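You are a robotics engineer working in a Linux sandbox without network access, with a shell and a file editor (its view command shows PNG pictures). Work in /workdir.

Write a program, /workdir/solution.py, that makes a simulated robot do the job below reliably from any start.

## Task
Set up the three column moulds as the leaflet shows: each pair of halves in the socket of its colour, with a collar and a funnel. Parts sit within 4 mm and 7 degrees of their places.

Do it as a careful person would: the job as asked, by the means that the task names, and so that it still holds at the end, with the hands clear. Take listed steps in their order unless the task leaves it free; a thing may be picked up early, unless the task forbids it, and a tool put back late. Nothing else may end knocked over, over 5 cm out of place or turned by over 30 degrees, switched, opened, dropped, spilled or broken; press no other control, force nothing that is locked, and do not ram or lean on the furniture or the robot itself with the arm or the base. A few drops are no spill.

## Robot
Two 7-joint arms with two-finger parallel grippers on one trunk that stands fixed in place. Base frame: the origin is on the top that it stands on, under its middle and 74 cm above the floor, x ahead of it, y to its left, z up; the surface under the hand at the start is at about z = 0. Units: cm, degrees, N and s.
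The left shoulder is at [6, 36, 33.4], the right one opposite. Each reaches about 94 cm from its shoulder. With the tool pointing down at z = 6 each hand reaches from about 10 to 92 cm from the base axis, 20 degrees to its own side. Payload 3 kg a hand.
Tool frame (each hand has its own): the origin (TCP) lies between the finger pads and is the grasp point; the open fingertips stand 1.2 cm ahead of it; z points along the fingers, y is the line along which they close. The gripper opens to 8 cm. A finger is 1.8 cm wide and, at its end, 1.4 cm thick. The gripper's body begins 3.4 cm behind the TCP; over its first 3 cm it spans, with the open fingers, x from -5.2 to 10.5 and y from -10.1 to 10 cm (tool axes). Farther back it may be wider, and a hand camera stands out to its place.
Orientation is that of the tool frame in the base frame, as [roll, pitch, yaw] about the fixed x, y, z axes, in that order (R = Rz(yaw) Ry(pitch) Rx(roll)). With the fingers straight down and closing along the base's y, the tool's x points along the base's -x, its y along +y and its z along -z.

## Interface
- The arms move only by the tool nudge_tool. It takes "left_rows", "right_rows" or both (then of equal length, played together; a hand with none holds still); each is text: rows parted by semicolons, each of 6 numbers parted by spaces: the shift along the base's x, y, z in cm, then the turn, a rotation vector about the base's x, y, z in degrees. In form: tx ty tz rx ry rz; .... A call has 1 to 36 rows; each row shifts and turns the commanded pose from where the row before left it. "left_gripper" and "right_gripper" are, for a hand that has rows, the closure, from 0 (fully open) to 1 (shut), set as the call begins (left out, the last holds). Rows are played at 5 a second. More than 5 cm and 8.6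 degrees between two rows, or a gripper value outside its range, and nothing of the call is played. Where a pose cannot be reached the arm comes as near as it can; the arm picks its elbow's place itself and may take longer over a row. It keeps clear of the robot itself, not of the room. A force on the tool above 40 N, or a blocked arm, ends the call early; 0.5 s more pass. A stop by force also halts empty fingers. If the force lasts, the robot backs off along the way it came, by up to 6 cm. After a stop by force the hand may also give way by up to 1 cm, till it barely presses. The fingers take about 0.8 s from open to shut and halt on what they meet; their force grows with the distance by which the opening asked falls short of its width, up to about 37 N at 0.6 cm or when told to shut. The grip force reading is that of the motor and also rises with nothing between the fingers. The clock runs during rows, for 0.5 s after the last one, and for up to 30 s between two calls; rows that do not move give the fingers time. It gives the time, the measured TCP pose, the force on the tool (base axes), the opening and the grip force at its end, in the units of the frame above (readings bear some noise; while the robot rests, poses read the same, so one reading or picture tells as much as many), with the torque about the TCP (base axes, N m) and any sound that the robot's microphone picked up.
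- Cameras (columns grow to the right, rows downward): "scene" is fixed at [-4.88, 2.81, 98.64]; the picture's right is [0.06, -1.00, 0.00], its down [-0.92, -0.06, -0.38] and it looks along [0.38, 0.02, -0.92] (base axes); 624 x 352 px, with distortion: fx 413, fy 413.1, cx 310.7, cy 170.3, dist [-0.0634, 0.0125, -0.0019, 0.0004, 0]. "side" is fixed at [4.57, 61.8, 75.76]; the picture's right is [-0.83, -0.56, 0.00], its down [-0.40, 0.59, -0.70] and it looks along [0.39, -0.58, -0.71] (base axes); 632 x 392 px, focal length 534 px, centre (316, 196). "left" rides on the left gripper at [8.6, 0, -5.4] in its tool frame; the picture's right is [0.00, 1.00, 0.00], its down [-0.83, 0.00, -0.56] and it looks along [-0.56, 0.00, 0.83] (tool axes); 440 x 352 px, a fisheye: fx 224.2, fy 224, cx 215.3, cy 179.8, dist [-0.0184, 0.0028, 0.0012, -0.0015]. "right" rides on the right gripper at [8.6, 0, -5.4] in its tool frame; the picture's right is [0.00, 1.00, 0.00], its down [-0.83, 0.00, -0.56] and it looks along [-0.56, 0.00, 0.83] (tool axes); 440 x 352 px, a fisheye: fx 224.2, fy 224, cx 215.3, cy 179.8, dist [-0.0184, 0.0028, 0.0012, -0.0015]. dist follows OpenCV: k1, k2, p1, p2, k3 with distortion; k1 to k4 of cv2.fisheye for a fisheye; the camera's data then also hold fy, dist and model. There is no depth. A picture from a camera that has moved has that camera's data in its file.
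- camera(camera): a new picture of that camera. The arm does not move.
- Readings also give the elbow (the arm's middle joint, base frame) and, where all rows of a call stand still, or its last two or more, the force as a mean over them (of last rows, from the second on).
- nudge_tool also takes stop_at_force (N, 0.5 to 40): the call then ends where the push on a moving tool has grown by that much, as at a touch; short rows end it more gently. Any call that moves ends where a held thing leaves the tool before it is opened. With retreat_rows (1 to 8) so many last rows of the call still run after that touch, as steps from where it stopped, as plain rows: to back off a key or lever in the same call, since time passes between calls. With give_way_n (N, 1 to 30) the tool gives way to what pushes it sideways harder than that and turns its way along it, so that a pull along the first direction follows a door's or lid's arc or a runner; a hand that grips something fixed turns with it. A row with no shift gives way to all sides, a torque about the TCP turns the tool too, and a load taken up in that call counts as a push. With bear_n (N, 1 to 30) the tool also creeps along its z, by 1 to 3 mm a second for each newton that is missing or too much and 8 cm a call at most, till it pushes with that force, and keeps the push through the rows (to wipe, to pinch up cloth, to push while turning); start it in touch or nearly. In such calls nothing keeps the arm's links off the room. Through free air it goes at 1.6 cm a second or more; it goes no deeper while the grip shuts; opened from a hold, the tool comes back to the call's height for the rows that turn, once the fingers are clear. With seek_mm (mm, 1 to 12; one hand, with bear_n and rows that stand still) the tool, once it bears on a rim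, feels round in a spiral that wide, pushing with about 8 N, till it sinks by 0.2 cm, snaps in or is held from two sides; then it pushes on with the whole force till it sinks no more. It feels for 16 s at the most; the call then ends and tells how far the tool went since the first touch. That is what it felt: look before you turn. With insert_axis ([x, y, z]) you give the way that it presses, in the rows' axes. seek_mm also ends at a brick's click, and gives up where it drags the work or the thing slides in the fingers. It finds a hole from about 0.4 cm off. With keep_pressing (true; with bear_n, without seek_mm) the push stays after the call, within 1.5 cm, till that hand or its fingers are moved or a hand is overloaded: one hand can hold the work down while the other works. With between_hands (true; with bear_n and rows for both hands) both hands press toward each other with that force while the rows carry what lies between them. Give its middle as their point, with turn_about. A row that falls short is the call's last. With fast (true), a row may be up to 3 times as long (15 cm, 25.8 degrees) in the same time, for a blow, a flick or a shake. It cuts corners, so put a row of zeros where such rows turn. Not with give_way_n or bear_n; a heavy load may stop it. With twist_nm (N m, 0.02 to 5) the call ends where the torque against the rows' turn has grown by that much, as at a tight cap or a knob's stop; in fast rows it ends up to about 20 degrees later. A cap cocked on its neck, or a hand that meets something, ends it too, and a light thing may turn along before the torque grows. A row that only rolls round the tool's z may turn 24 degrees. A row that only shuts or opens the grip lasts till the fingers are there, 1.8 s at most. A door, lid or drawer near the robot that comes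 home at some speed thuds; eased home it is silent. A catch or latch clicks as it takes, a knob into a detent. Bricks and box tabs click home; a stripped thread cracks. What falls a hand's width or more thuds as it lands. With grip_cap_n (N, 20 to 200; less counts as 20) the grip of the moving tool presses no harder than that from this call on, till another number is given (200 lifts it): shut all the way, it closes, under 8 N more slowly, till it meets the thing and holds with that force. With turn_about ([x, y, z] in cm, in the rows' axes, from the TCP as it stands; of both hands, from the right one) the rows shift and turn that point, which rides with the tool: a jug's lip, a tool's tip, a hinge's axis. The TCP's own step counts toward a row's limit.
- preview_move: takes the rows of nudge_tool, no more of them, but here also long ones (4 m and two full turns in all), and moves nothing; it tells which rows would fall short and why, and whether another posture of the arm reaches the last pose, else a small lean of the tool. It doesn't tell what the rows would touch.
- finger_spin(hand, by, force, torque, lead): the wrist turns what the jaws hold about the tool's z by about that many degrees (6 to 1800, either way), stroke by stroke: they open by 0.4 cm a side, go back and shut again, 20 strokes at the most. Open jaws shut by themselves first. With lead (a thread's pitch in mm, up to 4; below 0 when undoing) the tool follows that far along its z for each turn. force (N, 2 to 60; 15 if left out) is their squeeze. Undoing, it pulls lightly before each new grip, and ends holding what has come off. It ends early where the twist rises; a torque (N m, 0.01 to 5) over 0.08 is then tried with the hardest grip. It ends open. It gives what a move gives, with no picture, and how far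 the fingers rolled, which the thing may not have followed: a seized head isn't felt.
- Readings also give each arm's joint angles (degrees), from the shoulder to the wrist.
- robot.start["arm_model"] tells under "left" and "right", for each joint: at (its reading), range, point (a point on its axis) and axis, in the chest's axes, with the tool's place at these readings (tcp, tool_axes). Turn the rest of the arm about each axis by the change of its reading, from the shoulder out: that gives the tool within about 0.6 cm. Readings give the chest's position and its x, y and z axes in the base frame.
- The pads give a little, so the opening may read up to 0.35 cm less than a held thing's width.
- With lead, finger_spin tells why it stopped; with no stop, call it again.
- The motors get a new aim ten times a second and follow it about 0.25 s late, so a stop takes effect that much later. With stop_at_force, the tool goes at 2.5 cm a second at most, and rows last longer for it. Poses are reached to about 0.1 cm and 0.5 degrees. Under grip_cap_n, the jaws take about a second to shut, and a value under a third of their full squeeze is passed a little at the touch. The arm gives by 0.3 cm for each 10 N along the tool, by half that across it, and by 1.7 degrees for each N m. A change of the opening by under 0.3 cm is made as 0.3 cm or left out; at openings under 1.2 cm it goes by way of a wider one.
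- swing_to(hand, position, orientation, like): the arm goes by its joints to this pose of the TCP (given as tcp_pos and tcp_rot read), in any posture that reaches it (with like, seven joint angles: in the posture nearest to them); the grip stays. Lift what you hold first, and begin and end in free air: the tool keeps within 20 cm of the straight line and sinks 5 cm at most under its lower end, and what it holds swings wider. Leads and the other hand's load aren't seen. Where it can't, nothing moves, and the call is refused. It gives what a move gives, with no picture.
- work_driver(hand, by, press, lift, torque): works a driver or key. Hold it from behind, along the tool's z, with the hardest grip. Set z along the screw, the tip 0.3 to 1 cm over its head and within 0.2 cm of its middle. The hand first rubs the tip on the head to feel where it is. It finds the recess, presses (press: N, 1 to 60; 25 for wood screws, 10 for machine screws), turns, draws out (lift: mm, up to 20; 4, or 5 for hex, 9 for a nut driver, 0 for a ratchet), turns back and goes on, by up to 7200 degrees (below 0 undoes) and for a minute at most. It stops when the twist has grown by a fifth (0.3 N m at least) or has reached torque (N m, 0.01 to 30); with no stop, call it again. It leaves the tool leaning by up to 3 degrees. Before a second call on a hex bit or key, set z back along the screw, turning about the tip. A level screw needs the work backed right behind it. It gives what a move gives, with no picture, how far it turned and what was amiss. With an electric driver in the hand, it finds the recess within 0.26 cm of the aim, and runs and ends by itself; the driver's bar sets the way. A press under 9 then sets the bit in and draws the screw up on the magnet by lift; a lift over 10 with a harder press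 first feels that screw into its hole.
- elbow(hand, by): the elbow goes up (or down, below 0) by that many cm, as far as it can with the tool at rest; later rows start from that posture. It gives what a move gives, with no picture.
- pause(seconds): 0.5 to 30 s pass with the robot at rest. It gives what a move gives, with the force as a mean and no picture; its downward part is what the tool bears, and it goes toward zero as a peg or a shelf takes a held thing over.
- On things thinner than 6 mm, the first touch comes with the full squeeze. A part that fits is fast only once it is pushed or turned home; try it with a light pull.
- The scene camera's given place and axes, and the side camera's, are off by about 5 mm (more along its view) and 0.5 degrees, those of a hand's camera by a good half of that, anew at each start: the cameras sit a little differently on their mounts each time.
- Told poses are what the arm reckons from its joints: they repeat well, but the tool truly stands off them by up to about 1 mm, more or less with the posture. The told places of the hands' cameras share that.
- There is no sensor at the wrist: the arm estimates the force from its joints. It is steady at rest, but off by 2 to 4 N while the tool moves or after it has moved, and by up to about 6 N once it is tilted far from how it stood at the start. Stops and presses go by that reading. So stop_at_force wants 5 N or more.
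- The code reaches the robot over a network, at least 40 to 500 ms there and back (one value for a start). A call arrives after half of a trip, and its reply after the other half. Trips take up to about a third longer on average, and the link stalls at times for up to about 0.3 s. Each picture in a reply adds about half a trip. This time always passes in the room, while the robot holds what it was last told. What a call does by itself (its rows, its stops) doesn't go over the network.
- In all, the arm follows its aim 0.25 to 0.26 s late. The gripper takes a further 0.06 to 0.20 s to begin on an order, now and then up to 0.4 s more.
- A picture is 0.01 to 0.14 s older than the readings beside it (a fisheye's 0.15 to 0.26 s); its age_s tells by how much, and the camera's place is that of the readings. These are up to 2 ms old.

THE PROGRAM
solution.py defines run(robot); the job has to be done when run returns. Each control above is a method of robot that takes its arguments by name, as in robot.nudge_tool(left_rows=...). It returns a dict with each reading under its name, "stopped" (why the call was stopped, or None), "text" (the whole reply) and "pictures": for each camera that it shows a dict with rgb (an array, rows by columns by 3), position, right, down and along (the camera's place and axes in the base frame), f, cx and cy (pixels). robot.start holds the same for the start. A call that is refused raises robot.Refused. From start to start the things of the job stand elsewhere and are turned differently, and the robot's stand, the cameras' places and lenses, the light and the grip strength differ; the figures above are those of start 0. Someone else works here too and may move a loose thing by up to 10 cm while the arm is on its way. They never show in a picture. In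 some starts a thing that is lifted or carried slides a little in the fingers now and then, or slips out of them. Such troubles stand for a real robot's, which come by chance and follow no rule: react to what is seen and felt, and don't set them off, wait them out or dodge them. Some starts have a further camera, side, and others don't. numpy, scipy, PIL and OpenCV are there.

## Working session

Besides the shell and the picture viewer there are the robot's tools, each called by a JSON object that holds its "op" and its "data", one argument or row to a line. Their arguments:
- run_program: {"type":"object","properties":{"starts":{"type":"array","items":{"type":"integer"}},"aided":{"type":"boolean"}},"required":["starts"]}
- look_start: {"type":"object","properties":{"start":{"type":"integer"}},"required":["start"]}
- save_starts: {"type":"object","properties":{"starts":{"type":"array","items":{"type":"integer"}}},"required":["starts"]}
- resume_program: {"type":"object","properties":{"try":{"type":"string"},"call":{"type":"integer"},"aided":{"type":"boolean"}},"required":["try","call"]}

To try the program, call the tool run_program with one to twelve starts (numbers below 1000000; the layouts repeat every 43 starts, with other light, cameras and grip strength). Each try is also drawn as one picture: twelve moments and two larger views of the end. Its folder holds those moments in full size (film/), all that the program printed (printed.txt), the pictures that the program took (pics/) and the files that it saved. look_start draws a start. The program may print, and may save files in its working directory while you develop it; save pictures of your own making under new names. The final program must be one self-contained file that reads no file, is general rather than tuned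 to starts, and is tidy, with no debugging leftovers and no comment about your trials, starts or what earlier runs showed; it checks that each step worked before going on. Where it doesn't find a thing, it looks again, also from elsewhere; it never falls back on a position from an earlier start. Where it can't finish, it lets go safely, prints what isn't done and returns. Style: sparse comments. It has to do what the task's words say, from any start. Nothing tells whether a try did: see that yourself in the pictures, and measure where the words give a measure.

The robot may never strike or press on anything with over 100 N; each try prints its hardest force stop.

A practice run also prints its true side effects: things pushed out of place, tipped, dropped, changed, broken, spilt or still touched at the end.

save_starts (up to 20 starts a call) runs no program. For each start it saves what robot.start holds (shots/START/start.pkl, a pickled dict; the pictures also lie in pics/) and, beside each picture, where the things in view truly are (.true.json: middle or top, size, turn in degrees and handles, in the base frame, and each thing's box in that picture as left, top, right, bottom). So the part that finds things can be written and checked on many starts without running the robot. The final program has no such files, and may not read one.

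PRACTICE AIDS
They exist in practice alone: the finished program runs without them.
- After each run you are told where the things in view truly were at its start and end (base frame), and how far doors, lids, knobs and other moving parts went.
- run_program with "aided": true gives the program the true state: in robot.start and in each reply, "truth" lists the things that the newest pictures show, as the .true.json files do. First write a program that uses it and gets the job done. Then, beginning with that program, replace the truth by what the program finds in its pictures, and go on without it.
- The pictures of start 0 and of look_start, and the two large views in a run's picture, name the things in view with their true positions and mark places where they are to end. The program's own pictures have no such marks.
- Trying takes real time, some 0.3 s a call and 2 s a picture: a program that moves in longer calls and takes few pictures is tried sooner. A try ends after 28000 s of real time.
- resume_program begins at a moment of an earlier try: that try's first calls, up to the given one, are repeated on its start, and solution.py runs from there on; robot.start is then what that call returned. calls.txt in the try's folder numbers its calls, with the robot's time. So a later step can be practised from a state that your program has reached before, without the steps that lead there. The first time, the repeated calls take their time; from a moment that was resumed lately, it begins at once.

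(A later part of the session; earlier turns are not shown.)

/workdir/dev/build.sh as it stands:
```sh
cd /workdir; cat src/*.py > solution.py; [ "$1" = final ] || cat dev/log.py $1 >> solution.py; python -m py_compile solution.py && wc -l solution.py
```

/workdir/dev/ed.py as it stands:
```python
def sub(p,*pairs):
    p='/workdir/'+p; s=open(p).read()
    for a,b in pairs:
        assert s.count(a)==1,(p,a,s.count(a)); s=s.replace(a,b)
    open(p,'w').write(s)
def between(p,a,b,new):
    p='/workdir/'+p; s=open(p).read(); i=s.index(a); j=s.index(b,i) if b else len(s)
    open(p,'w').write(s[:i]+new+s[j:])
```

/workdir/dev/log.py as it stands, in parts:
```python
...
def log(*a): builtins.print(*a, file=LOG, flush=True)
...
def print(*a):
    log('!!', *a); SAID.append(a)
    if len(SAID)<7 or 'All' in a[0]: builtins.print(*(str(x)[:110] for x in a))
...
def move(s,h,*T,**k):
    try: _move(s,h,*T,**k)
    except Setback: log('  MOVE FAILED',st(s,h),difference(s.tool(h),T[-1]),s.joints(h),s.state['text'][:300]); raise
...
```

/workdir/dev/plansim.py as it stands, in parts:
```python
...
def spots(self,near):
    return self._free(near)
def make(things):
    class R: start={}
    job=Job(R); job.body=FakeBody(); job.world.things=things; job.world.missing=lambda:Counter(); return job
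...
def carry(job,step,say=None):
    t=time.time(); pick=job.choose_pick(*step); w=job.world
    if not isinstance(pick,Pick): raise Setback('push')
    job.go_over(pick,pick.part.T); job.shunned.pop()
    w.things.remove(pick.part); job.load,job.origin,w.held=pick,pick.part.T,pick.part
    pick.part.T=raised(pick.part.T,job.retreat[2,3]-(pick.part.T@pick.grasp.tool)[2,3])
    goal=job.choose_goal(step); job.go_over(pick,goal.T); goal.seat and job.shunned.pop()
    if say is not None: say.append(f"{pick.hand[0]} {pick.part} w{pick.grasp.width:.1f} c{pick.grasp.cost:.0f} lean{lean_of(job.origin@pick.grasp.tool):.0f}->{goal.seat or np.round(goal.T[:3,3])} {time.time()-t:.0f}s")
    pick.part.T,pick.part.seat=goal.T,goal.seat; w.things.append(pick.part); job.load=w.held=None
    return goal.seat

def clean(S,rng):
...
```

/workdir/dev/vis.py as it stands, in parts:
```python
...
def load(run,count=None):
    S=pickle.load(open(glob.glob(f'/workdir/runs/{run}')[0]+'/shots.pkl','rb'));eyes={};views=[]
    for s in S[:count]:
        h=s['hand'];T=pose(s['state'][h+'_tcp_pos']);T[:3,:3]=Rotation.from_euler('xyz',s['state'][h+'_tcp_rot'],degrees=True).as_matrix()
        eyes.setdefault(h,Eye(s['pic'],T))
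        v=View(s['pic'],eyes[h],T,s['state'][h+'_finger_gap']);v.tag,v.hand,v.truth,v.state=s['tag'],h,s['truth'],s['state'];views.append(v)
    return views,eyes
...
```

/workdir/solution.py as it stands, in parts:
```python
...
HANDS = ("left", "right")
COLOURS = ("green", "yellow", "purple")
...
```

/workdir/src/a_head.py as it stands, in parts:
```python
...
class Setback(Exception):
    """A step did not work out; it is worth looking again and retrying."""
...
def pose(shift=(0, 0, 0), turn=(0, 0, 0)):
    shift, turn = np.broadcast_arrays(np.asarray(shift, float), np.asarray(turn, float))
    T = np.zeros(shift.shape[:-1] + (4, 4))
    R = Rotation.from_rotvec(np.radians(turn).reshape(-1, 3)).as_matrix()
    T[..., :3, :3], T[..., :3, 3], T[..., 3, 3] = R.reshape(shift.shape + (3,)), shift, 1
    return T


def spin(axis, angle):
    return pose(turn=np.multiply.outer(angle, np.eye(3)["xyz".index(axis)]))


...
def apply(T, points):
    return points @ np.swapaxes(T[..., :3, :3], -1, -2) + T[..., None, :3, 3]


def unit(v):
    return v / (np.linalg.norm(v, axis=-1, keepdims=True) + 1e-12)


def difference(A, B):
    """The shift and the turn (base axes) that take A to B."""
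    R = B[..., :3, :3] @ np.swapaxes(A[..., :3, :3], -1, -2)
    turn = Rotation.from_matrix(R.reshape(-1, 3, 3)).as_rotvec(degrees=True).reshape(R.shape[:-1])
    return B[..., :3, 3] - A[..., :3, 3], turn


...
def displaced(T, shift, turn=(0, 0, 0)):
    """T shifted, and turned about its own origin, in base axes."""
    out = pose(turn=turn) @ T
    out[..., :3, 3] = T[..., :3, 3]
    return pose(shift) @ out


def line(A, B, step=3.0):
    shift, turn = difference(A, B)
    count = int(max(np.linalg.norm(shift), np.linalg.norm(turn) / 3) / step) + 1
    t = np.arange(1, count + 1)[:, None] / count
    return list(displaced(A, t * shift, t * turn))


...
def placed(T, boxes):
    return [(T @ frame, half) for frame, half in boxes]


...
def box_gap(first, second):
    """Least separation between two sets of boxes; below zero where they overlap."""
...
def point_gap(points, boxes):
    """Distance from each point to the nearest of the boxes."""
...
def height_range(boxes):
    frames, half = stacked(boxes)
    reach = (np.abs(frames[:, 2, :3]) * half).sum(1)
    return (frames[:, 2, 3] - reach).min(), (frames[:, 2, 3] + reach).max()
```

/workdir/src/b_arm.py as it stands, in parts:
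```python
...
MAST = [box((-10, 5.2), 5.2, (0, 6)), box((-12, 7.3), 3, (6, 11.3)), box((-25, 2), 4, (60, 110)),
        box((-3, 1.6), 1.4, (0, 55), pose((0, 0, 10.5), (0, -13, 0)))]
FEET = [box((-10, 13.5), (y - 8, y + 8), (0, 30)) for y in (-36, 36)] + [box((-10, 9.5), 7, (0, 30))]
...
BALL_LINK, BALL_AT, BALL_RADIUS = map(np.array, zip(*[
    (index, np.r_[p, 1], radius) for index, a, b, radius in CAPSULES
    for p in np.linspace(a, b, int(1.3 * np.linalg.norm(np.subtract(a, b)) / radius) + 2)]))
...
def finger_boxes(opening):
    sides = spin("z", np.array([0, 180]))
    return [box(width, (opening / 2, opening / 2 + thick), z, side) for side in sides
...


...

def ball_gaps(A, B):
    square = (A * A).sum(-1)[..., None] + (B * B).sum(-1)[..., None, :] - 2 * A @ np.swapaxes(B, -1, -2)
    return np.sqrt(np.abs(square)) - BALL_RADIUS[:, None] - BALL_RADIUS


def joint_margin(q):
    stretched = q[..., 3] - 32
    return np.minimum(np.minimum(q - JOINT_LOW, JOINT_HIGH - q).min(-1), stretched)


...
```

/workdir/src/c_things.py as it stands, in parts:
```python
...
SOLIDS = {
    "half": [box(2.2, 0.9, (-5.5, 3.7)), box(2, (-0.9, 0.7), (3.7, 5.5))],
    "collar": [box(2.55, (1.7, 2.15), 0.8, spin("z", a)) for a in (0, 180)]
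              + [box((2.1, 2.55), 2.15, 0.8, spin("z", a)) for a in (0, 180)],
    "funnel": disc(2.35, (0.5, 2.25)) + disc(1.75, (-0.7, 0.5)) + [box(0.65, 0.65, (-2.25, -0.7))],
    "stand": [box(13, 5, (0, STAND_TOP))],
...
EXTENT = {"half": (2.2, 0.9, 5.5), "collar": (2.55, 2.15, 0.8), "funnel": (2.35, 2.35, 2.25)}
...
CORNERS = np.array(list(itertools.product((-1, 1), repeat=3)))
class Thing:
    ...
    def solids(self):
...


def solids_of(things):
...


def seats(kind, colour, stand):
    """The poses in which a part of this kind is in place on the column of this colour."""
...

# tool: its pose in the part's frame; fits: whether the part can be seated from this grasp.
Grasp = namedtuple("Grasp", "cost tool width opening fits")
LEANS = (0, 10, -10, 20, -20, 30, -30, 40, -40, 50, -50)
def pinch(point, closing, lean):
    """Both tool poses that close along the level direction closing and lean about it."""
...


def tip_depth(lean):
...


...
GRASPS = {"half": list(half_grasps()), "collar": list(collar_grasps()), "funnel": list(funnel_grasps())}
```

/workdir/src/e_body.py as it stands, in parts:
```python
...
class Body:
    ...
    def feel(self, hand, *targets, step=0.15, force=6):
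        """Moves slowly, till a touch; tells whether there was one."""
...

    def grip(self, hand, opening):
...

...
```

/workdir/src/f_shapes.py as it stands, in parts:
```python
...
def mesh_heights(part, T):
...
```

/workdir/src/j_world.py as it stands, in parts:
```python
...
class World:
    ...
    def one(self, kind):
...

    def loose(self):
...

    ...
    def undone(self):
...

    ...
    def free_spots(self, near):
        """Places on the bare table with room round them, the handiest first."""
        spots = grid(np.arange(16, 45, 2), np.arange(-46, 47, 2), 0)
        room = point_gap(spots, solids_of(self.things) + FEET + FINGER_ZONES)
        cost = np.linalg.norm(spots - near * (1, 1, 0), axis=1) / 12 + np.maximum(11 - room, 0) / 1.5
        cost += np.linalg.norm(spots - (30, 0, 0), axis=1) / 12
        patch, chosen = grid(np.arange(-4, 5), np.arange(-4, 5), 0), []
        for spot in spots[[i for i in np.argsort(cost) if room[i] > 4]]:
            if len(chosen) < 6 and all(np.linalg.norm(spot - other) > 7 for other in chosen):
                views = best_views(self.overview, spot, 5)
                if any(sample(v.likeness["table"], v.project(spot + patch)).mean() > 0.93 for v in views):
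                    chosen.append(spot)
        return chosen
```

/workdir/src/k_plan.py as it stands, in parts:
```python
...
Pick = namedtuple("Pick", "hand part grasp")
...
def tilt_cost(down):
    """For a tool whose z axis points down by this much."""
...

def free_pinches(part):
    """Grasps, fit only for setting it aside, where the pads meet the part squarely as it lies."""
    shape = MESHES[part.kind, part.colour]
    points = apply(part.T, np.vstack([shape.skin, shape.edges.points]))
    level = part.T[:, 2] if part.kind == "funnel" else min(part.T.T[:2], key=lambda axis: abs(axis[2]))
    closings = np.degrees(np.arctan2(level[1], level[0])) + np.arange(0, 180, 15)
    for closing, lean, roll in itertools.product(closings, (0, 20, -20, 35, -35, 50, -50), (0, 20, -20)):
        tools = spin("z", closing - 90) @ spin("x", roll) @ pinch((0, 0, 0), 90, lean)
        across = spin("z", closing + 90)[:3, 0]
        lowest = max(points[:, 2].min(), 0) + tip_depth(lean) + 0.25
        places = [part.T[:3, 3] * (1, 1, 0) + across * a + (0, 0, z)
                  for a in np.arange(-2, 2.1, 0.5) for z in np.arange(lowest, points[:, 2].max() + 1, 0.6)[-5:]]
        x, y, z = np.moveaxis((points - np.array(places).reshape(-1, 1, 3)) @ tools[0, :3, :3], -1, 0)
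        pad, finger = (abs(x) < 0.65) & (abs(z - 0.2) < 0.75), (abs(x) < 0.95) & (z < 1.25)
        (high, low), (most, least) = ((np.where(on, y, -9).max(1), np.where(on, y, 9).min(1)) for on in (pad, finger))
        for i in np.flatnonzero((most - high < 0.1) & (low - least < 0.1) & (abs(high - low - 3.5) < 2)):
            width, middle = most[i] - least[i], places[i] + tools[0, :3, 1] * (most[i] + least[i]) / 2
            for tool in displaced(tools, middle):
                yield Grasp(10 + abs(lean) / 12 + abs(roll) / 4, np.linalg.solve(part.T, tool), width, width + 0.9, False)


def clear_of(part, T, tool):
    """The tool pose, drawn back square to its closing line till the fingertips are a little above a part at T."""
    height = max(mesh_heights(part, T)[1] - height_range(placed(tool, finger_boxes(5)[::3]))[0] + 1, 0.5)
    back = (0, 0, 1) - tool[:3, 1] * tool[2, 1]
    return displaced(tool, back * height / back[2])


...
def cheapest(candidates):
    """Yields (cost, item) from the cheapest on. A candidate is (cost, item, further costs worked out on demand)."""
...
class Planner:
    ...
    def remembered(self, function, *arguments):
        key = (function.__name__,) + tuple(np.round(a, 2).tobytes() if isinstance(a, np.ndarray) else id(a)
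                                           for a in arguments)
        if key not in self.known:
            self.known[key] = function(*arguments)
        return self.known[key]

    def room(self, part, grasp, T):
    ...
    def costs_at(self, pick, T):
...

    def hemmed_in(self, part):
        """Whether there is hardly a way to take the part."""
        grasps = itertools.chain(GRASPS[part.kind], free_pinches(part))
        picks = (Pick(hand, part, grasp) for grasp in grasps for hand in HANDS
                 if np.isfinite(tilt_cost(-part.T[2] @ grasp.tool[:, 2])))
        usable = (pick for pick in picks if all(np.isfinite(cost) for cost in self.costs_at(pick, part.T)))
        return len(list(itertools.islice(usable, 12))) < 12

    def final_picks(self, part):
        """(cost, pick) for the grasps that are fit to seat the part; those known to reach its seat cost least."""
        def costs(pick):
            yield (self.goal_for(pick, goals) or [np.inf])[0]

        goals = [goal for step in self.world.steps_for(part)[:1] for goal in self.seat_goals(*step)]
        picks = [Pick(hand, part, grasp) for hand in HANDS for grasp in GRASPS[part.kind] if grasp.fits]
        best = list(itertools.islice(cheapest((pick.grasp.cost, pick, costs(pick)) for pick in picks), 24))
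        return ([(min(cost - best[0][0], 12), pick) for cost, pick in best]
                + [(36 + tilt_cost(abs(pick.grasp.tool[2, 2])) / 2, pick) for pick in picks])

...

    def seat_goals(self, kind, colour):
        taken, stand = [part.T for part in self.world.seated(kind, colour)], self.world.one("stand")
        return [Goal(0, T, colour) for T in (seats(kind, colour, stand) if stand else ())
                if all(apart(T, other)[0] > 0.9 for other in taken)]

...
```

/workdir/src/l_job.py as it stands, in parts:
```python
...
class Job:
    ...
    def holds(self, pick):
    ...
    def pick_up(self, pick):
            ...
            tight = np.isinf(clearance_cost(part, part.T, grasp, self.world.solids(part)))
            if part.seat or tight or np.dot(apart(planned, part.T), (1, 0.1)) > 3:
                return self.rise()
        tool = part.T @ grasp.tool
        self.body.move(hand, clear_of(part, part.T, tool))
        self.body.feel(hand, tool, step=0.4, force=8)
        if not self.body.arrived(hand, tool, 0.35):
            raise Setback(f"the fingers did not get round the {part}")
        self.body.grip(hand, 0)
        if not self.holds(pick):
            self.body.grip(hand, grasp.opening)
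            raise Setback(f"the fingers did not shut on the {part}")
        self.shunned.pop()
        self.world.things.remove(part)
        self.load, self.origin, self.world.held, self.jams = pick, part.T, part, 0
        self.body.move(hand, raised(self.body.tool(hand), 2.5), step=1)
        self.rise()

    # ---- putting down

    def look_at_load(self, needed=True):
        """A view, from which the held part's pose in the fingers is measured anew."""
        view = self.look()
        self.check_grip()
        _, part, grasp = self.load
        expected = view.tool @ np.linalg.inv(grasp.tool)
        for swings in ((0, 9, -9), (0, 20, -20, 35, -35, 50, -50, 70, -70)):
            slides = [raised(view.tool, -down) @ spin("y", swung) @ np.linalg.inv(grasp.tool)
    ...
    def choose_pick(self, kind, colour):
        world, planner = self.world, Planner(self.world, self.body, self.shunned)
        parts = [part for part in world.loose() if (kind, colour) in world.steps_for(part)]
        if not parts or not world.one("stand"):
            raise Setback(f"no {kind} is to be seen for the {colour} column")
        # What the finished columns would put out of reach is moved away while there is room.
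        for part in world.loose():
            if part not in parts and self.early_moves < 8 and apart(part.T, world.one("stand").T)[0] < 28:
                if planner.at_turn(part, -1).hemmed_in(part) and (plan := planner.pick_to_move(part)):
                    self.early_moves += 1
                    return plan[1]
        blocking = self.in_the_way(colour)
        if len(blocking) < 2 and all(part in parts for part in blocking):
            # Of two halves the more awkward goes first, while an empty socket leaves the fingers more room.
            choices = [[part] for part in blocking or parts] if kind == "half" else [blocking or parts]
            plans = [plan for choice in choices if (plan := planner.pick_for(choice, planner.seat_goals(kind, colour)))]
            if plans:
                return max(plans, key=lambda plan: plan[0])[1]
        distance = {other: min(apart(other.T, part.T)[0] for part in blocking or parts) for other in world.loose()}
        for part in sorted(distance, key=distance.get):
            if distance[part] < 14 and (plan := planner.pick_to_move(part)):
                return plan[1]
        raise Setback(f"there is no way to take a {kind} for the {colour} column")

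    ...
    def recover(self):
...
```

```bash
cd /workdir; python - <<'E'
import sys; sys.path.insert(0,'dev')
from ed import *
between('src/b_arm.py','def ball_gaps','def joint_margin','''def ball_gaps(A, B):
    A, B, radii = (x.astype(np.float32) for x in (A, B, BALL_RADIUS[:, None] + BALL_RADIUS))
    square = (A * A).sum(-1)[..., None] + (B * B).sum(-1)[..., None, :] - 2 * A @ np.swapaxes(B, -1, -2)
    return np.sqrt(np.abs(square)) - radii


''')
E
cat > tmp/mc.py <<'E'
import sys; sys.path.insert(0,'dev')
from plansim import *
def drop(w,part,rng):
    rack,stand=w.one('rack'),w.one('stand'); others=[t for t in w.things if t is not part]
    for k in range(9999):
        mode=rng.choice(['table','top','lean'],p=[.5,.2,.3])
        for j in range(300):
            c=rack.T[:3,3]+(stand.T[:3,3]-rack.T[:3,3])*rng.uniform(-.1,1.1)+rng.normal(0,7,3)*(1,1,0)
            R=spin('z',rng.uniform(0,360))@spin('x',90)@spin('z',rng.choice([0,180,90],p=[.45,.45,.1]))
            h=abs(R[2,:3])@EXTENT['half']
            if mode=='table': T=pose(c+(0,0,h))@R
            elif mode=='top':
                under=[t for t in (rack,stand) if point_gap(c,t.solids())==0]
                if not under: continue
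                T=pose(c+(0,0,h+height_range(under[0].solids())[1]))@R
            else:
                f=[rack,stand][rng.integers(2)]; top=height_range(f.solids())[1]; half=f.solids()[0][1]; ax=rng.integers(2); sg=rng.choice([-1,1])
                e=np.zeros(3); e[ax]=sg*half[ax]; e[1-ax]=rng.uniform(-.8,.8)*half[1-ax]; e[2]=top
                a=rng.uniform(20,50); yaw=(0 if ax==0 else 90)+(0 if sg<0 else 180)
                L=top/np.sin(np.radians(a))
                if L>10.5 or L<5: continue
                T=f.T@pose(e)@spin('z',yaw)@spin('y',-a)@pose((5.5-L,0,.9))@spin('y',90*rng.choice([-1,1]))@spin('z',90*rng.choice([-1,1]))
            part.T=T
            if box_gap(part.solids(),solids_of(others)+FEET[:2]+MAST)>-.05 and T[0,3]>8: return mode
for seed in map(int,sys.argv[1:]):
    rng=np.random.default_rng(seed); S=int(rng.integers(43)); job=make(clean(S,rng)); w=job.world; n=int(rng.integers(6))
    for i in range(n):
        c=COLOURS[i//2]; p=[t for t in w.loose() if t.colour==c][0]; p.T,p.seat=seats('half',c,w.one('stand'))[i%2],c
    step=w.undone()[0]; part=[t for t in w.loose() if t.colour==step[1]][0]; mode=drop(w,part,rng); T0=part.T; say=[]; t=time.time(); job.early_moves=99
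    try:
        while not part.seat and len(say)<6: carry(job,step,say)
    except Setback as e: say.append('!! '+str(e))
    print('OK  ' if part.seat else 'FAIL',seed,'L',S,n,mode,T0[:3,3],'st',np.linalg.solve(w.one('stand').T,T0)[:2,3],f'{time.time()-t:.0f}s',' | '.join(s.replace(' half','') for s in say),flush=True)
E
export OMP_NUM_THREADS=1; (timeout 1500 python tmp/mc.py $(seq 0 2 58) > tmp/mca.txt 2>&1 &  timeout 1500 python tmp/mc.py $(seq 1 2 59) > tmp/mcb.txt 2>&1; wait) ; cat tmp/mca.txt tmp/mcb.txt | cut -c1-230
```

```text
Still running in the background as job /tmp/bash_jobs.1000/b99489c4fc04 (pid 7806).
```

```bash
cd /workdir; cat tmp/mca.txt tmp/mcb.txt | sort -k2 -n | cut -c1-210
```

```text
OK   0 L 36 3 table [10.59 20.83  2.2 ] st [ 14.14 -12.5 ] 60s r yellow w2.3 c12 lean20->[26. -8.  2.] 44s | l yellow w1.8 c9 lean40->[ 36. -42.   6.] 13s | r yellow w4.0 c3 lean10->yellow 4s
OK   1 L 20 3 lean [28.45 -6.47  3.97] st [ 5.27 -5.74] 37s l yellow w4.8 c10 lean0->[ 30. -42.   1.] 25s | r yellow w4.4 c6 lean45->[ 30. -42.   6.] 8s | l yellow w4.0 c3 lean10->yellow 4s
OK   2 L 36 1 table [20.89 40.01  0.9 ] st [  6.26 -32.79] 70s r purple w4.4 c0 lean0->[28. -8.  6.] 28s | l green w4.4 c13 lean35->[26. 46.  1.] 31s | l green w4.4 c6 lean45->[34. 46.  6.] 7s | l green w4.0 c3
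OK   3 L 34 0 lean [17.51 20.09  3.45] st [ 9.85 -6.77] 97s r green w4.0 c2 lean0->green 1s | r green w5.0 c10 lean0->[28.  2.  3.] 44s | l green w4.4 c6 lean29->[28.  2.  1.] 51s | l green w4.4 c6 lean40->gree
OK   4 L 31 5 top [27.28 21.18  3.7 ] st [21.81  1.08] 26s r purple w4.4 c13 lean35->[36. 46.  6.] 23s | l purple w4.4 c1 lean0->purple 3s
OK   5 L 28 4 lean [34.57 36.    3.3 ] st [ 2.53 40.77] 2s r purple w4.0 c6 lean13->purple 2s
OK   6 L 19 3 top [20.15 24.14  3.7 ] st [-17.05  19.52] 1s l yellow w4.4 c6 lean40->yellow 1s
OK   7 L 40 3 lean [31.37 41.44  3.12] st [33.22  2.98] 58s l yellow w4.4 c6 lean25->[44. 46.  1.] 57s | l yellow w4.4 c5 lean50->yellow 1s
OK   8 L 30 1 lean [28.73 46.63  3.06] st [ 0.13 28.93] 41s l green w4.4 c6 lean24->[30.  4.  3.] 39s | l green w4.4 c4 lean36->green 1s
FAIL 9 L 18 5 table [30.15 26.82  0.9 ] st [10.13  9.86] 2s !! there is no way to take a for the purple column
OK   10 L 33 5 table [16.48  9.01  0.9 ] st [11.66 -9.1 ] 43s r purple w4.4 c10 lean0->[38. -6.  1.] 37s | r purple w4.4 c6 lean45->[30. -8.  6.] 5s | r purple w4.0 c2 lean0->purple 0s
OK   11 L 5 0 top [24.86 22.97  3.7 ] st [ 2.71 22.29] 46s r green w4.0 c2 lean0->green 1s | r yellow w4.4 c0 lean0->[ 34. -12.   6.] 8s | r green w4.4 c10 lean0->[28. 42.  1.] 28s | l green w4.4 c6 lean45->[36
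OK   12 L 26 1 table [12.25  7.23  0.9 ] st [  1.48 -14.41] 46s r green w4.4 c6 lean0->[38.  0.  1.] 19s | r green w4.4 c6 lean0->[ 36. -38.   1.] 18s | r green w4.4 c5 lean50->[ 36. -38.   6.] 6s | r green w4.
OK   13 L 38 5 lean [ 24.08 -11.79   3.33] st [-0.04  7.08] 39s l purple w4.4 c6 lean27->[40.  4.  1.] 33s | l purple w4.4 c6 lean45->[40.  4.  6.] 5s | l purple w4.4 c1 lean0->purple 1s
OK   14 L 6 4 table [25.69 18.89  0.9 ] st [ 5.76 12.6 ] 14s r purple w4.4 c0 lean0->purple 1s | r purple w4.4 c6 lean0->[44. 30.  1.] 11s | l purple w4.4 c6 lean40->purple 1s
FAIL 15 L 40 4 lean [19.62  9.96  3.24] st [-0.09  7.35] 54s r purple w4.4 c0 lean0->purple 1s | r purple w4.4 c10 lean0->[16. 16.  3.] 7s | r purple w5.0 c10 lean0->[16. 16.  3.] 11s | r purple w4.4 c10 lean0-
OK   16 L 23 3 table [ 30.46 -15.16   0.9 ] st [ 6.6  11.85] 17s l yellow w4.4 c6 lean0->[ 34. -12.   1.] 17s | l yellow w4.4 c6 lean40->yellow 1s
OK   17 L 31 5 table [37.19  8.3   0.9 ] st [ 10.24 -10.32] 1s r purple w4.0 c7 lean40->purple 1s
OK   18 L 38 2 lean [18.47  4.13  4.15] st [13.51 -2.99] 1s l yellow w4.4 c2 lean31->yellow 1s
OK   19 L 25 2 lean [18.06 17.28  3.14] st [ 14.77 -10.89] 1s r yellow w4.4 c5 lean15->yellow 1s
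OK   20 L 38 1 table [39.04  0.88  0.9 ] st [ -5.36 -11.79] 31s l green w4.4 c6 lean0->[ 16. -14.   1.] 26s | l green w4.4 c6 lean45->[32.  6.  6.] 4s | l green w4.4 c1 lean0->green 0s
OK   21 L 12 4 lean [12.14 -4.32  3.2 ] st [-15.48  -3.89] 11s r purple w4.4 c0 lean0->purple 1s | l purple w2.1 c15 lean20->[22. 12.  5.] 9s | r purple w4.0 c3 lean0->purple 1s
FAIL 22 L 33 2 table [29.31 14.91  0.9 ] st [-2.45 -8.52] 9s r yellow w4.0 c2 lean0->yellow 1s | r purple w4.4 c0 lean0->[38. -6.  6.] 7s | !! there is no way to take a for the yellow column
OK   23 L 1 4 top [29.23 11.41  4.3 ] st [12.06 -2.5 ] 10s r purple w4.4 c13 lean35->[40.  2.  6.] 10s | r purple w4.4 c0 lean0->purple 0s
OK   24 L 16 1 table [9.17 9.87 0.9 ] st [ 8.38 16.81] 12s r green w4.4 c13 lean35->[ 28. -38.   6.] 9s | l green w4.4 c1 lean0->green 2s
OK   25 L 21 0 table [15.72 19.11  0.9 ] st [  6.64 -20.84] 0s l green w4.4 c6 lean45->green 0s
OK   26 L 37 2 table [38.44 37.22  0.9 ] st [-12.92 -30.9 ] 32s r yellow w4.0 c2 lean0->yellow 1s | l yellow w5.0 c10 lean0->[44. 42.  1.] 30s | l yellow w4.4 c5 lean50->yellow 1s
OK   27 L 0 4 table [15.61 21.44  0.9 ] st [ 10.19 -17.44] 32s r purple w4.4 c0 lean0->purple 1s | r purple w4.4 c12 lean20->[ 18. -10.   1.] 22s | l purple w4.4 c6 lean45->[ 18. -10.   6.] 7s | l purple w4.0 c
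OK   28 L 28 5 lean [19.72  4.02  3.1 ] st [-10.05   7.84] 7s l purple w4.4 c12 lean20->[28. 10.  6.] 6s | l purple w4.4 c1 lean0->purple 1s
OK   29 L 40 0 top [25.96 20.33  4.3 ] st [11.44  3.5 ] 19s r green w4.0 c2 lean0->green 1s | r green w5.0 c10 lean0->[16. 18.  1.] 9s | r green w4.4 c6 lean0->[16. 18.  1.] 8s | r green w4.4 c6 lean45->green 1
FAIL 30 L 4 1 table [29.61 17.81  0.9 ] st [  6.27 -12.54] 112s r green w4.4 c6 lean0->[36. 16.  1.] 31s | r green w4.4 c6 lean0->[36. 16.  1.] 15s | l green w4.4 c6 lean0->[36. 16.  1.] 16s | l green w4.4 c6 l
OK   31 L 23 5 table [18.01  9.56  0.9 ] st [ -8.17 -11.55] 33s r purple w4.4 c10 lean0->[28. 42.  1.] 22s | l purple w4.4 c5 lean50->[36. 42.  5.] 9s | l purple w4.4 c3 lean10->purple 2s
OK   32 L 37 0 top [20.27  3.45  5.6 ] st [7.56 1.53] 29s r green w4.0 c2 lean0->green 1s | r green w1.8 c13 lean35->[ 28. -42.   6.] 27s | l green w4.4 c3 lean10->green 2s
OK   33 L 37 2 top [31.38 10.02  4.3 ] st [-3.99 -4.25] 0s l yellow w4.0 c7 lean50->yellow 0s
OK   34 L 2 0 lean [30.9   4.77  4.23] st [-3.91 -5.41] 0s l green w4.4 c2 lean30->green 0s
FAIL 35 L 4 2 lean [34.8   8.57  3.11] st [-3.2  -7.79] 89s r yellow w4.0 c2 lean0->yellow 1s | r yellow w4.4 c6 lean25->[38. 14.  1.] 19s | r yellow w4.4 c6 lean0->[38. 14.  1.] 16s | r yellow w4.4 c6 lean0->[
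OK   36 L 16 1 table [19.58 48.07  2.2 ] st [39.9  -7.15] 33s l green w2.3 c17 lean28->[44. 46.  2.] 28s | l green w1.8 c8 lean45->[44. 46.  6.] 4s | l green w4.4 c1 lean0->green 0s
OK   37 L 6 4 top [32.23 39.64  3.7 ] st [13.37 32.99] 2s r purple w4.4 c0 lean0->purple 1s | r purple w4.4 c5 lean50->purple 1s
FAIL 38 L 10 2 table [29.1  16.05  0.9 ] st [16.02  8.09] 12s r yellow w4.0 c2 lean0->yellow 1s | r purple w4.4 c1 lean10->[42. 36.  6.] 9s | !! there is no way to take a for the yellow column
OK   39 L 42 3 top [21.77 25.66  3.7 ] st [ -5.74 -16.4 ] 14s r yellow w4.4 c13 lean35->[34.  0.  6.] 14s | r yellow w4.4 c1 lean0->yellow 0s
OK   40 L 24 4 top [19.89  1.45  5.6 ] st [-12.29   2.64] 25s r purple w4.4 c0 lean0->purple 1s | r purple w1.9 c15 lean20->[38.  6.  2.] 19s | r purple w1.8 c8 lean45->[30.  8.  6.] 5s | r purple w4.4 c1 lean0
OK   41 L 28 5 lean [23.75 24.13  3.71] st [-7.43 28.18] 40s r purple w4.4 c10 lean0->[26. 46.  1.] 29s | l purple w4.4 c6 lean45->[34. 46.  6.] 9s | l purple w4.0 c3 lean10->purple 2s
OK   42 L 3 4 table [38.06  0.61  0.9 ] st [  1.81 -13.86] 37s r purple w4.4 c0 lean0->purple 1s | r purple w4.4 c6 lean0->[18. -4.  1.] 30s | l purple w4.4 c6 lean45->[18. -4.  6.] 5s | l purple w4.0 c3 lean0-
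FAIL 43 L 21 3 table [26.54 10.23  0.9 ] st [-1.71 -9.6 ] 2s !! there is no way to take a for the yellow column
OK   44 L 28 0 table [26.56 10.47  2.2 ] st [-3.68 14.75] 0s l green w1.8 c9 lean40->green 0s
OK   45 L 39 3 top [33.18 -3.28  4.3 ] st [8.26 1.54] 46s r yellow w4.4 c6 lean0->[20.  6.  1.] 32s | r yellow w4.4 c13 lean35->[20.  6.  6.] 13s | r yellow w4.4 c1 lean0->yellow 1s
OK   46 L 21 5 table [32.27 39.51  0.9 ] st [-14.35 -36.62] 29s r purple w4.4 c13 lean35->[40. 42.  6.] 27s | l purple w4.0 c2 lean0->purple 2s
OK   47 L 4 4 table [41.74 13.06  0.9 ] st [ -6.44 -15.39] 37s r purple w4.4 c0 lean0->purple 1s | l purple w4.4 c6 lean0->[38. 14.  1.] 30s | l purple w4.4 c6 lean45->[32. 18.  6.] 5s | r purple w4.4 c1 lean0-
OK   48 L 5 2 top [29.97 16.27  3.7 ] st [ 5.77 14.44] 16s r yellow w4.0 c2 lean0->yellow 1s | r yellow w5.0 c13 lean35->[ 36. -12.   1.] 10s | r yellow w4.4 c6 lean45->[ 28. -12.   6.] 5s | r yellow w4.0 c2 le
OK   49 L 1 2 top [29.49 -2.6   4.3 ] st [-1.92 -3.49] 28s r yellow w4.4 c10 lean0->[16. 18.  1.] 27s | r yellow w4.4 c6 lean40->yellow 1s
OK   50 L 33 4 lean [41.38 28.46  3.62] st [-19.36 -15.12] 2s r purple w4.0 c2 lean0->purple 1s | r purple w4.4 c4 lean29->purple 2s
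OK   51 L 16 5 table [44.29 34.24  0.9 ] st [ 17.82 -24.87] 0s l purple w4.0 c7 lean40->purple 0s
OK   52 L 41 3 top [26.47 33.06  3.7 ] st [-5.84 16.24] 23s r yellow w4.4 c6 lean0->[20.  4.  1.] 23s | l yellow w4.4 c6 lean40->yellow 0s
OK   53 L 32 0 table [24.1  -7.33  2.2 ] st [ 2.74 -6.29] 29s r green w4.0 c2 lean0->green 1s | l green w2.5 c18 lean40->[16. 14.  6.] 26s | r green w4.0 c3 lean0->green 2s
OK   54 L 13 1 top [36.28 -0.9   4.3 ] st [8.74 4.1 ] 26s r green w4.4 c6 lean0->[ 34. -42.   1.] 25s | l green w4.4 c6 lean40->green 1s
OK   55 L 41 4 lean [38.71  9.94  4.1 ] st [13.57 -1.29] 34s l purple w4.4 c12 lean20->[ 34. -30.   1.] 32s | r purple w4.4 c6 lean40->purple 2s
OK   56 L 15 4 lean [26.15  2.04  3.69] st [ 8.22 -6.24] 8s l purple w2.4 c12 lean20->[18.  2.  6.] 6s | r purple w4.4 c0 lean0->purple 1s | r purple w4.0 c2 lean0->purple 1s
OK   57 L 2 4 table [17.52  6.69  0.9 ] st [  1.98 -17.57] 29s l purple w4.0 c2 lean0->purple 0s | r purple w4.4 c6 lean0->[20.  6.  1.] 28s | r purple w4.4 c6 lean40->purple 0s
OK   58 L 21 1 lean [28.19 -6.41  3.38] st [0.71 6.94] 6s r green w5.4 c12 lean20->[ 26. -12.   6.] 5s | l green w4.4 c1 lean0->green 1s
OK   59 L 33 3 lean [18.85  0.67  4.3 ] st [13.34 -0.59] 1s r yellow w4.4 c3 lean29->yellow 1s
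```

```bash
cd /workdir; python - <<'E'
import sys; sys.path.insert(0,'dev')
from ed import *
sub('src/c_things.py',("""# tool: its pose in the part's frame; fits: whether the part can be seated from this grasp.
Grasp = namedtuple("Grasp", "cost tool width opening fits")""",
"""# tool: its pose in the part's frame; fits: whether the part can be seated from this grasp;
# shove: the shift by which shut fingers push a part that they cannot get round.
Grasp = namedtuple("Grasp", "cost tool width opening fits shove", defaults=[None])"""))
sub('src/k_plan.py',
("""    level = part.T[:, 2] if part.kind == "funnel" else min(part.T.T[:2], key=lambda axis: abs(axis[2]))
    closings = np.degrees(np.arctan2(level[1], level[0])) + np.arange(0, 180, 15)
""","""    closings = heading_of(part) + np.arange(0, 180, 15)
"""),
("def free_pinches(part):","""def heading_of(part):
    axis = part.T[:, 2] if part.kind == "funnel" else min(part.T.T[:2], key=lambda axis: abs(axis[2]))
    return np.degrees(np.arctan2(axis[1], axis[0]))


def free_pinches(part):"""),
("def clear_of(","""def shoves(part):
    for heading, closing, lean in itertools.product(range(0, 360, 45), range(0, 180, 15), (0, 25, -25)):
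        along, cost = spin("z", heading_of(part) + heading)[:3, 0], (heading % 90 + closing % 90) / 15 + abs(lean) / 12
        tools = pinch((*part.T[:2, 3], tip_depth(lean) + 0.3), heading_of(part) + closing, lean)
        while box_gap(placed(tools[0], finger_boxes(0)), part.solids()) < 0.4:
            tools = displaced(tools, -0.3 * along)
        for tool, distance in itertools.product(np.linalg.solve(part.T, tools), (3, 6, 9, 13)):
            yield Grasp(cost + distance / 3, tool, 0, 0, False, distance * along)


def clear_of("""),
("""            self.known[key] = function(*arguments)
        return self.known[key]
""","""            self.known[key] = function(*arguments), arguments
        return self.known[key][0]
"""),
("""    def seat_goals(self""","""    def pick_to_shove(self, part):
        \"\"\"(cost, pick) of the best way to push a part along the table to where it can be taken, or None.\"\"\"
        def costs(pick):
            way = line(part.T, displaced(part.T, pick.grasp.shove), 1.5)
            yield np.inf if box_gap([b for T in way for b in placed(T, SOLIDS[part.kind])], others) < -0.1 else 0
            for T in (part.T, *way[::-2]):
                yield from (cost / 2 for cost in self.costs_at(pick, T))
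            yield 30 * self.remembered(self.hemmed_in, part, way[-1])

        others = solids_of(thing for thing in self.world.things if thing is not part) + FEET
        grasps = shoves(part) if mesh_heights(part, part.T)[0] < 0.4 else ()
        picks = [Pick(hand, part, grasp) for grasp in grasps for hand in HANDS]
        return next(cheapest((pick.grasp.cost, pick, costs(pick)) for pick in picks), None)

    def seat_goals(self"""))
between('src/k_plan.py',"    def hemmed_in(","    def final_picks",'''    def hemmed_in(self, part, T):
        """Whether there is hardly a plain way to take the part from T."""
        picks = (Pick(hand, part, grasp) for grasp in GRASPS[part.kind] for hand in HANDS
                 if np.isfinite(tilt_cost(-T[2] @ grasp.tool[:, 2])))
        usable = (pick for pick in picks if all(np.isfinite(cost) for cost in self.costs_at(pick, T)))
        return len(list(itertools.islice(usable, 6))) < 6

''')
sub('src/l_job.py',("hemmed_in(part) and","hemmed_in(part, part.T) and"),
("""        raise Setback(f"there is no way to take a {kind}""","""        for part in blocking or parts:
            if plan := planner.pick_to_shove(part):
                return plan[1]
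        raise Setback(f"there is no way to take a {kind}"""),
("""        self.body.grip(hand, 0)
        if not self.holds(pick):""","""        if grasp.shove is not None:
            return self.shove(pick)
        self.body.grip(hand, 0)
        if not self.holds(pick):"""),
("""    # ---- putting down
""","""    def shove(self, pick):
        hand, part, grasp = pick
        start = self.body.tool(hand)
        self.body.feel(hand, displaced(start, grasp.shove + 0.5 * unit(grasp.shove)), step=0.3)
        part.T = displaced(part.T, difference(start, self.body.tool(hand))[0] - 0.5 * unit(grasp.shove))
        tool = displaced(self.body.tool(hand), -0.5 * unit(grasp.shove))
        self.body.move(hand, tool, clear_of(part, part.T, tool), step=1)
        self.recover()

    # ---- putting down
"""))
between('src/j_world.py',"        for spot in spots[[i for","                views = best_views",'''        for spot in spots[[i for i in np.argsort(cost) if room[i] > 4]]:
            if len(chosen) < 8 and all(np.linalg.norm(spot - other) > 6 + len(chosen) for other in chosen):
''')
sub('dev/plansim.py',("    w.things.remove(pick.part); job.load","""    if pick.grasp.shove is not None:
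        pick.part.T=displaced(pick.part.T,pick.grasp.shove); say.append(f'SHOVE {pick.grasp.shove} {time.time()-t:.0f}s'); return
    w.things.remove(pick.part); job.load"""))
E
export OMP_NUM_THREADS=1; (timeout 550 python tmp/mc.py 9 22 30 15 > tmp/mca.txt 2>&1 &  timeout 550 python tmp/mc.py 38 43 35 12 3 > tmp/mcb.txt 2>&1; wait) ; cat tmp/mca.txt tmp/mcb.txt | cut -c1-400
```

```text
FAIL 9 L 18 5 table [30.15 26.82  0.9 ] st [10.13  9.86] 12s SHOVE [-2.98  0.35  0.  ] 7s | !! there is no way to take a for the purple column
FAIL 22 L 33 2 table [29.31 14.91  0.9 ] st [-2.45 -8.52] 12s r yellow w4.0 c2 lean0->yellow 1s | r purple w4.4 c0 lean0->[38. -6.  6.] 6s | !! there is no way to take a for the yellow column
OK   30 L 4 1 table [29.61 17.81  0.9 ] st [  6.27 -12.54] 50s r green w4.4 c6 lean0->[ 36. -40.   1.] 42s | r green w4.4 c6 lean45->[ 36. -40.   6.] 7s | r green w4.0 c3 lean10->green 2s
OK   15 L 40 4 lean [19.62  9.96  3.24] st [-0.09  7.35] 34s r purple w4.4 c0 lean0->purple 1s | r purple w4.4 c10 lean0->[ 44. -36.   1.] 26s | r purple w4.4 c6 lean45->[ 44. -36.   6.] 8s | r purple w4.4 c1 lean0->purple 0s
OK   38 L 10 2 table [29.1  16.05  0.9 ] st [16.02  8.09] 32s r yellow w4.0 c2 lean0->yellow 1s | r purple w4.4 c1 lean10->[42. 36.  6.] 8s | SHOVE [-2.3  -1.92  0.  ] 6s | r yellow w4.4 c13 lean35->[ 44. -28.   6.] 17s | r yellow w4.4 c1 lean0->yellow 0s
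OK   43 L 21 3 table [26.54 10.23  0.9 ] st [-1.71 -9.6 ] 54s SHOVE [-3.   -0.03  0.  ] 4s | r yellow w4.4 c6 lean0->[ 34. -12.   1.] 50s | r yellow w4.4 c6 lean40->yellow 1s
OK   35 L 4 2 lean [34.8   8.57  3.11] st [-3.2  -7.79] 34s r yellow w4.0 c2 lean0->yellow 1s | r yellow w4.4 c6 lean25->[ 36. -40.   1.] 25s | r yellow w4.4 c6 lean45->[ 36. -40.   6.] 7s | r yellow w4.0 c3 lean10->yellow 2s
FAIL 12 L 26 1 table [12.25  7.23  0.9 ] st [  1.48 -14.41] 45s r green w4.4 c6 lean0->[ 36. -38.   1.] 33s | r green w4.4 c6 lean40->[ 36. -38.   6.] 6s | !! no route
OK   3 L 34 0 lean [17.51 20.09  3.45] st [ 9.85 -6.77] 34s r green w4.0 c2 lean0->green 1s | r green w4.4 c10 lean0->[ 40. -38.   1.] 33s | r green w4.4 c6 lean45->green 0s
```

```bash
cd /workdir; cat > tmp/mcv.py <<'E'
import sys; seeds=list(map(int,sys.argv[1:])); sys.argv=sys.argv[:1]
exec(open('tmp/mc.py').read())
def top(w,s=7):
    im=np.full((420,700,3),255,np.uint8); col={'green':(0,160,0),'yellow':(0,190,220),'purple':(180,0,150)}
    for t in w.things:
        for f,h in t.solids()[:1 if t.kind!='collar' else 4]:
            P=apply(f,CORNERS*h); u=np.c_[350-P[:,1]*s,420-P[:,0]*s].astype(np.int32)
            cv2.polylines(im,[cv2.convexHull(u)],True,col.get(t.colour,(0,0,0)),1)
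    return im
ims=[]
for seed in seeds:
    rng=np.random.default_rng(seed); S=int(rng.integers(43)); job=make(clean(S,rng)); w=job.world; n=int(rng.integers(6))
    for i in range(n):
        c=COLOURS[i//2]; p=[t for t in w.loose() if t.colour==c][0]; p.T,p.seat=seats('half',c,w.one('stand'))[i%2],c
    step=w.undone()[0]; part=[t for t in w.loose() if t.colour==step[1]][0]; mode=drop(w,part,rng); ims.append(top(w))
cv2.imwrite('tmp/a.png',np.hstack(ims))
E
python tmp/mcv.py 9 22
```

```text
(no output)
```

View /workdir/tmp/a.png

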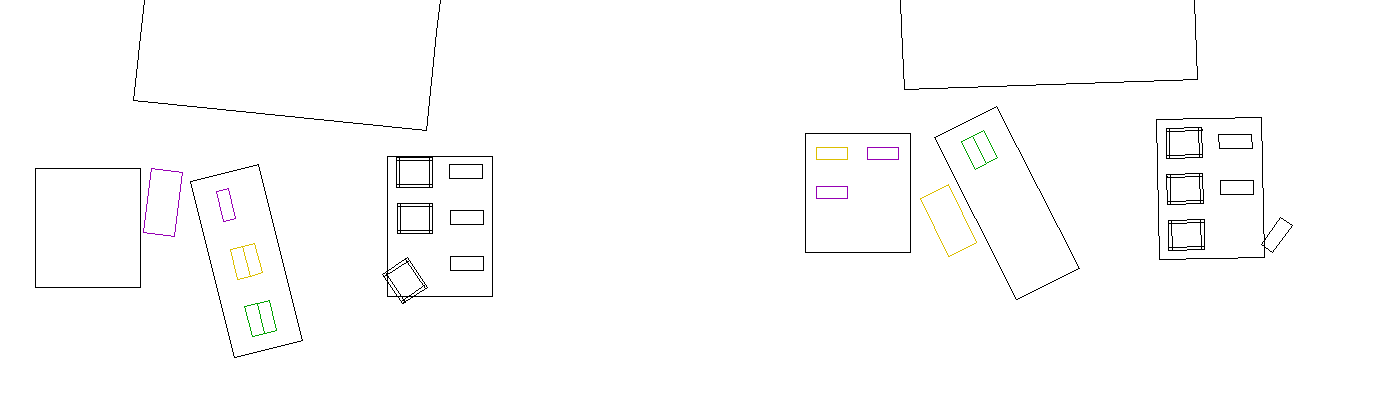

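```bash
cd /workdir; python - <<'E'
import sys; sys.path.insert(0,'dev')
from ed import *
sub('src/k_plan.py',("""itertools.product(range(0, 360, 45), range(0, 180, 15), (0, 25, -25)):
        along, cost = spin("z", heading_of(part) + heading)[:3, 0], (heading % 90 + closing % 90) / 15 + abs(lean) / 12
""","""itertools.product(range(0, 360, 15), range(0, 180, 15), (0, 25, -25)):
        along = spin("z", heading_of(part) + heading)[:3, 0]
        cost = np.abs(np.sin(np.radians([2 * heading, 2 * closing]))) @ (5, 2) + abs(lean) / 12
"""))
E
cat > dev/drop.py <<'E'

DROPS=Counter(); _put=Job.put_down
def put_down(s,goal):
    part=s.load.part
    if not hasattr(s,'r'): s.r=np.random.default_rng(int(abs(s.body.robot.start['left_tcp_pos'][0])*1000))
    if goal.seat and DROPS[part.kind]<{'half':2}.get(part.kind,1) and s.r.random()<.45:
        DROPS[part.kind]+=1
        tool=s.body.tool(s.hand); d=(goal.T[:3,3]-tool[:3,3])*(1,1,0)*s.r.uniform(.15,.9)
        try: s.body.move(s.hand,displaced(tool,d))
        except Setback: pass
        s.body.grip(s.hand,8); log('!! DROPPED ON PURPOSE',part,s.body.tool(s.hand)[:3,3]); s.body.state=s.body.robot.pause(seconds=1)
        raise Setback('dropped')
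    _put(s,goal)
Job.put_down=put_down
E
sh dev/build.sh dev/drop.py; export OMP_NUM_THREADS=1; timeout 550 python tmp/mc.py 9 | cut -c1-300
```

```text
2015 solution.py
FAIL 9 L 18 5 table [30.15 26.82  0.9 ] st [10.13  9.86] 63s SHOVE [-2.98  0.35  0.  ] 17s | SHOVE [-2.97 -0.43  0.  ] 16s | SHOVE [-2.98  0.35  0.  ] 17s | !! there is no way to take a for the purple column
```

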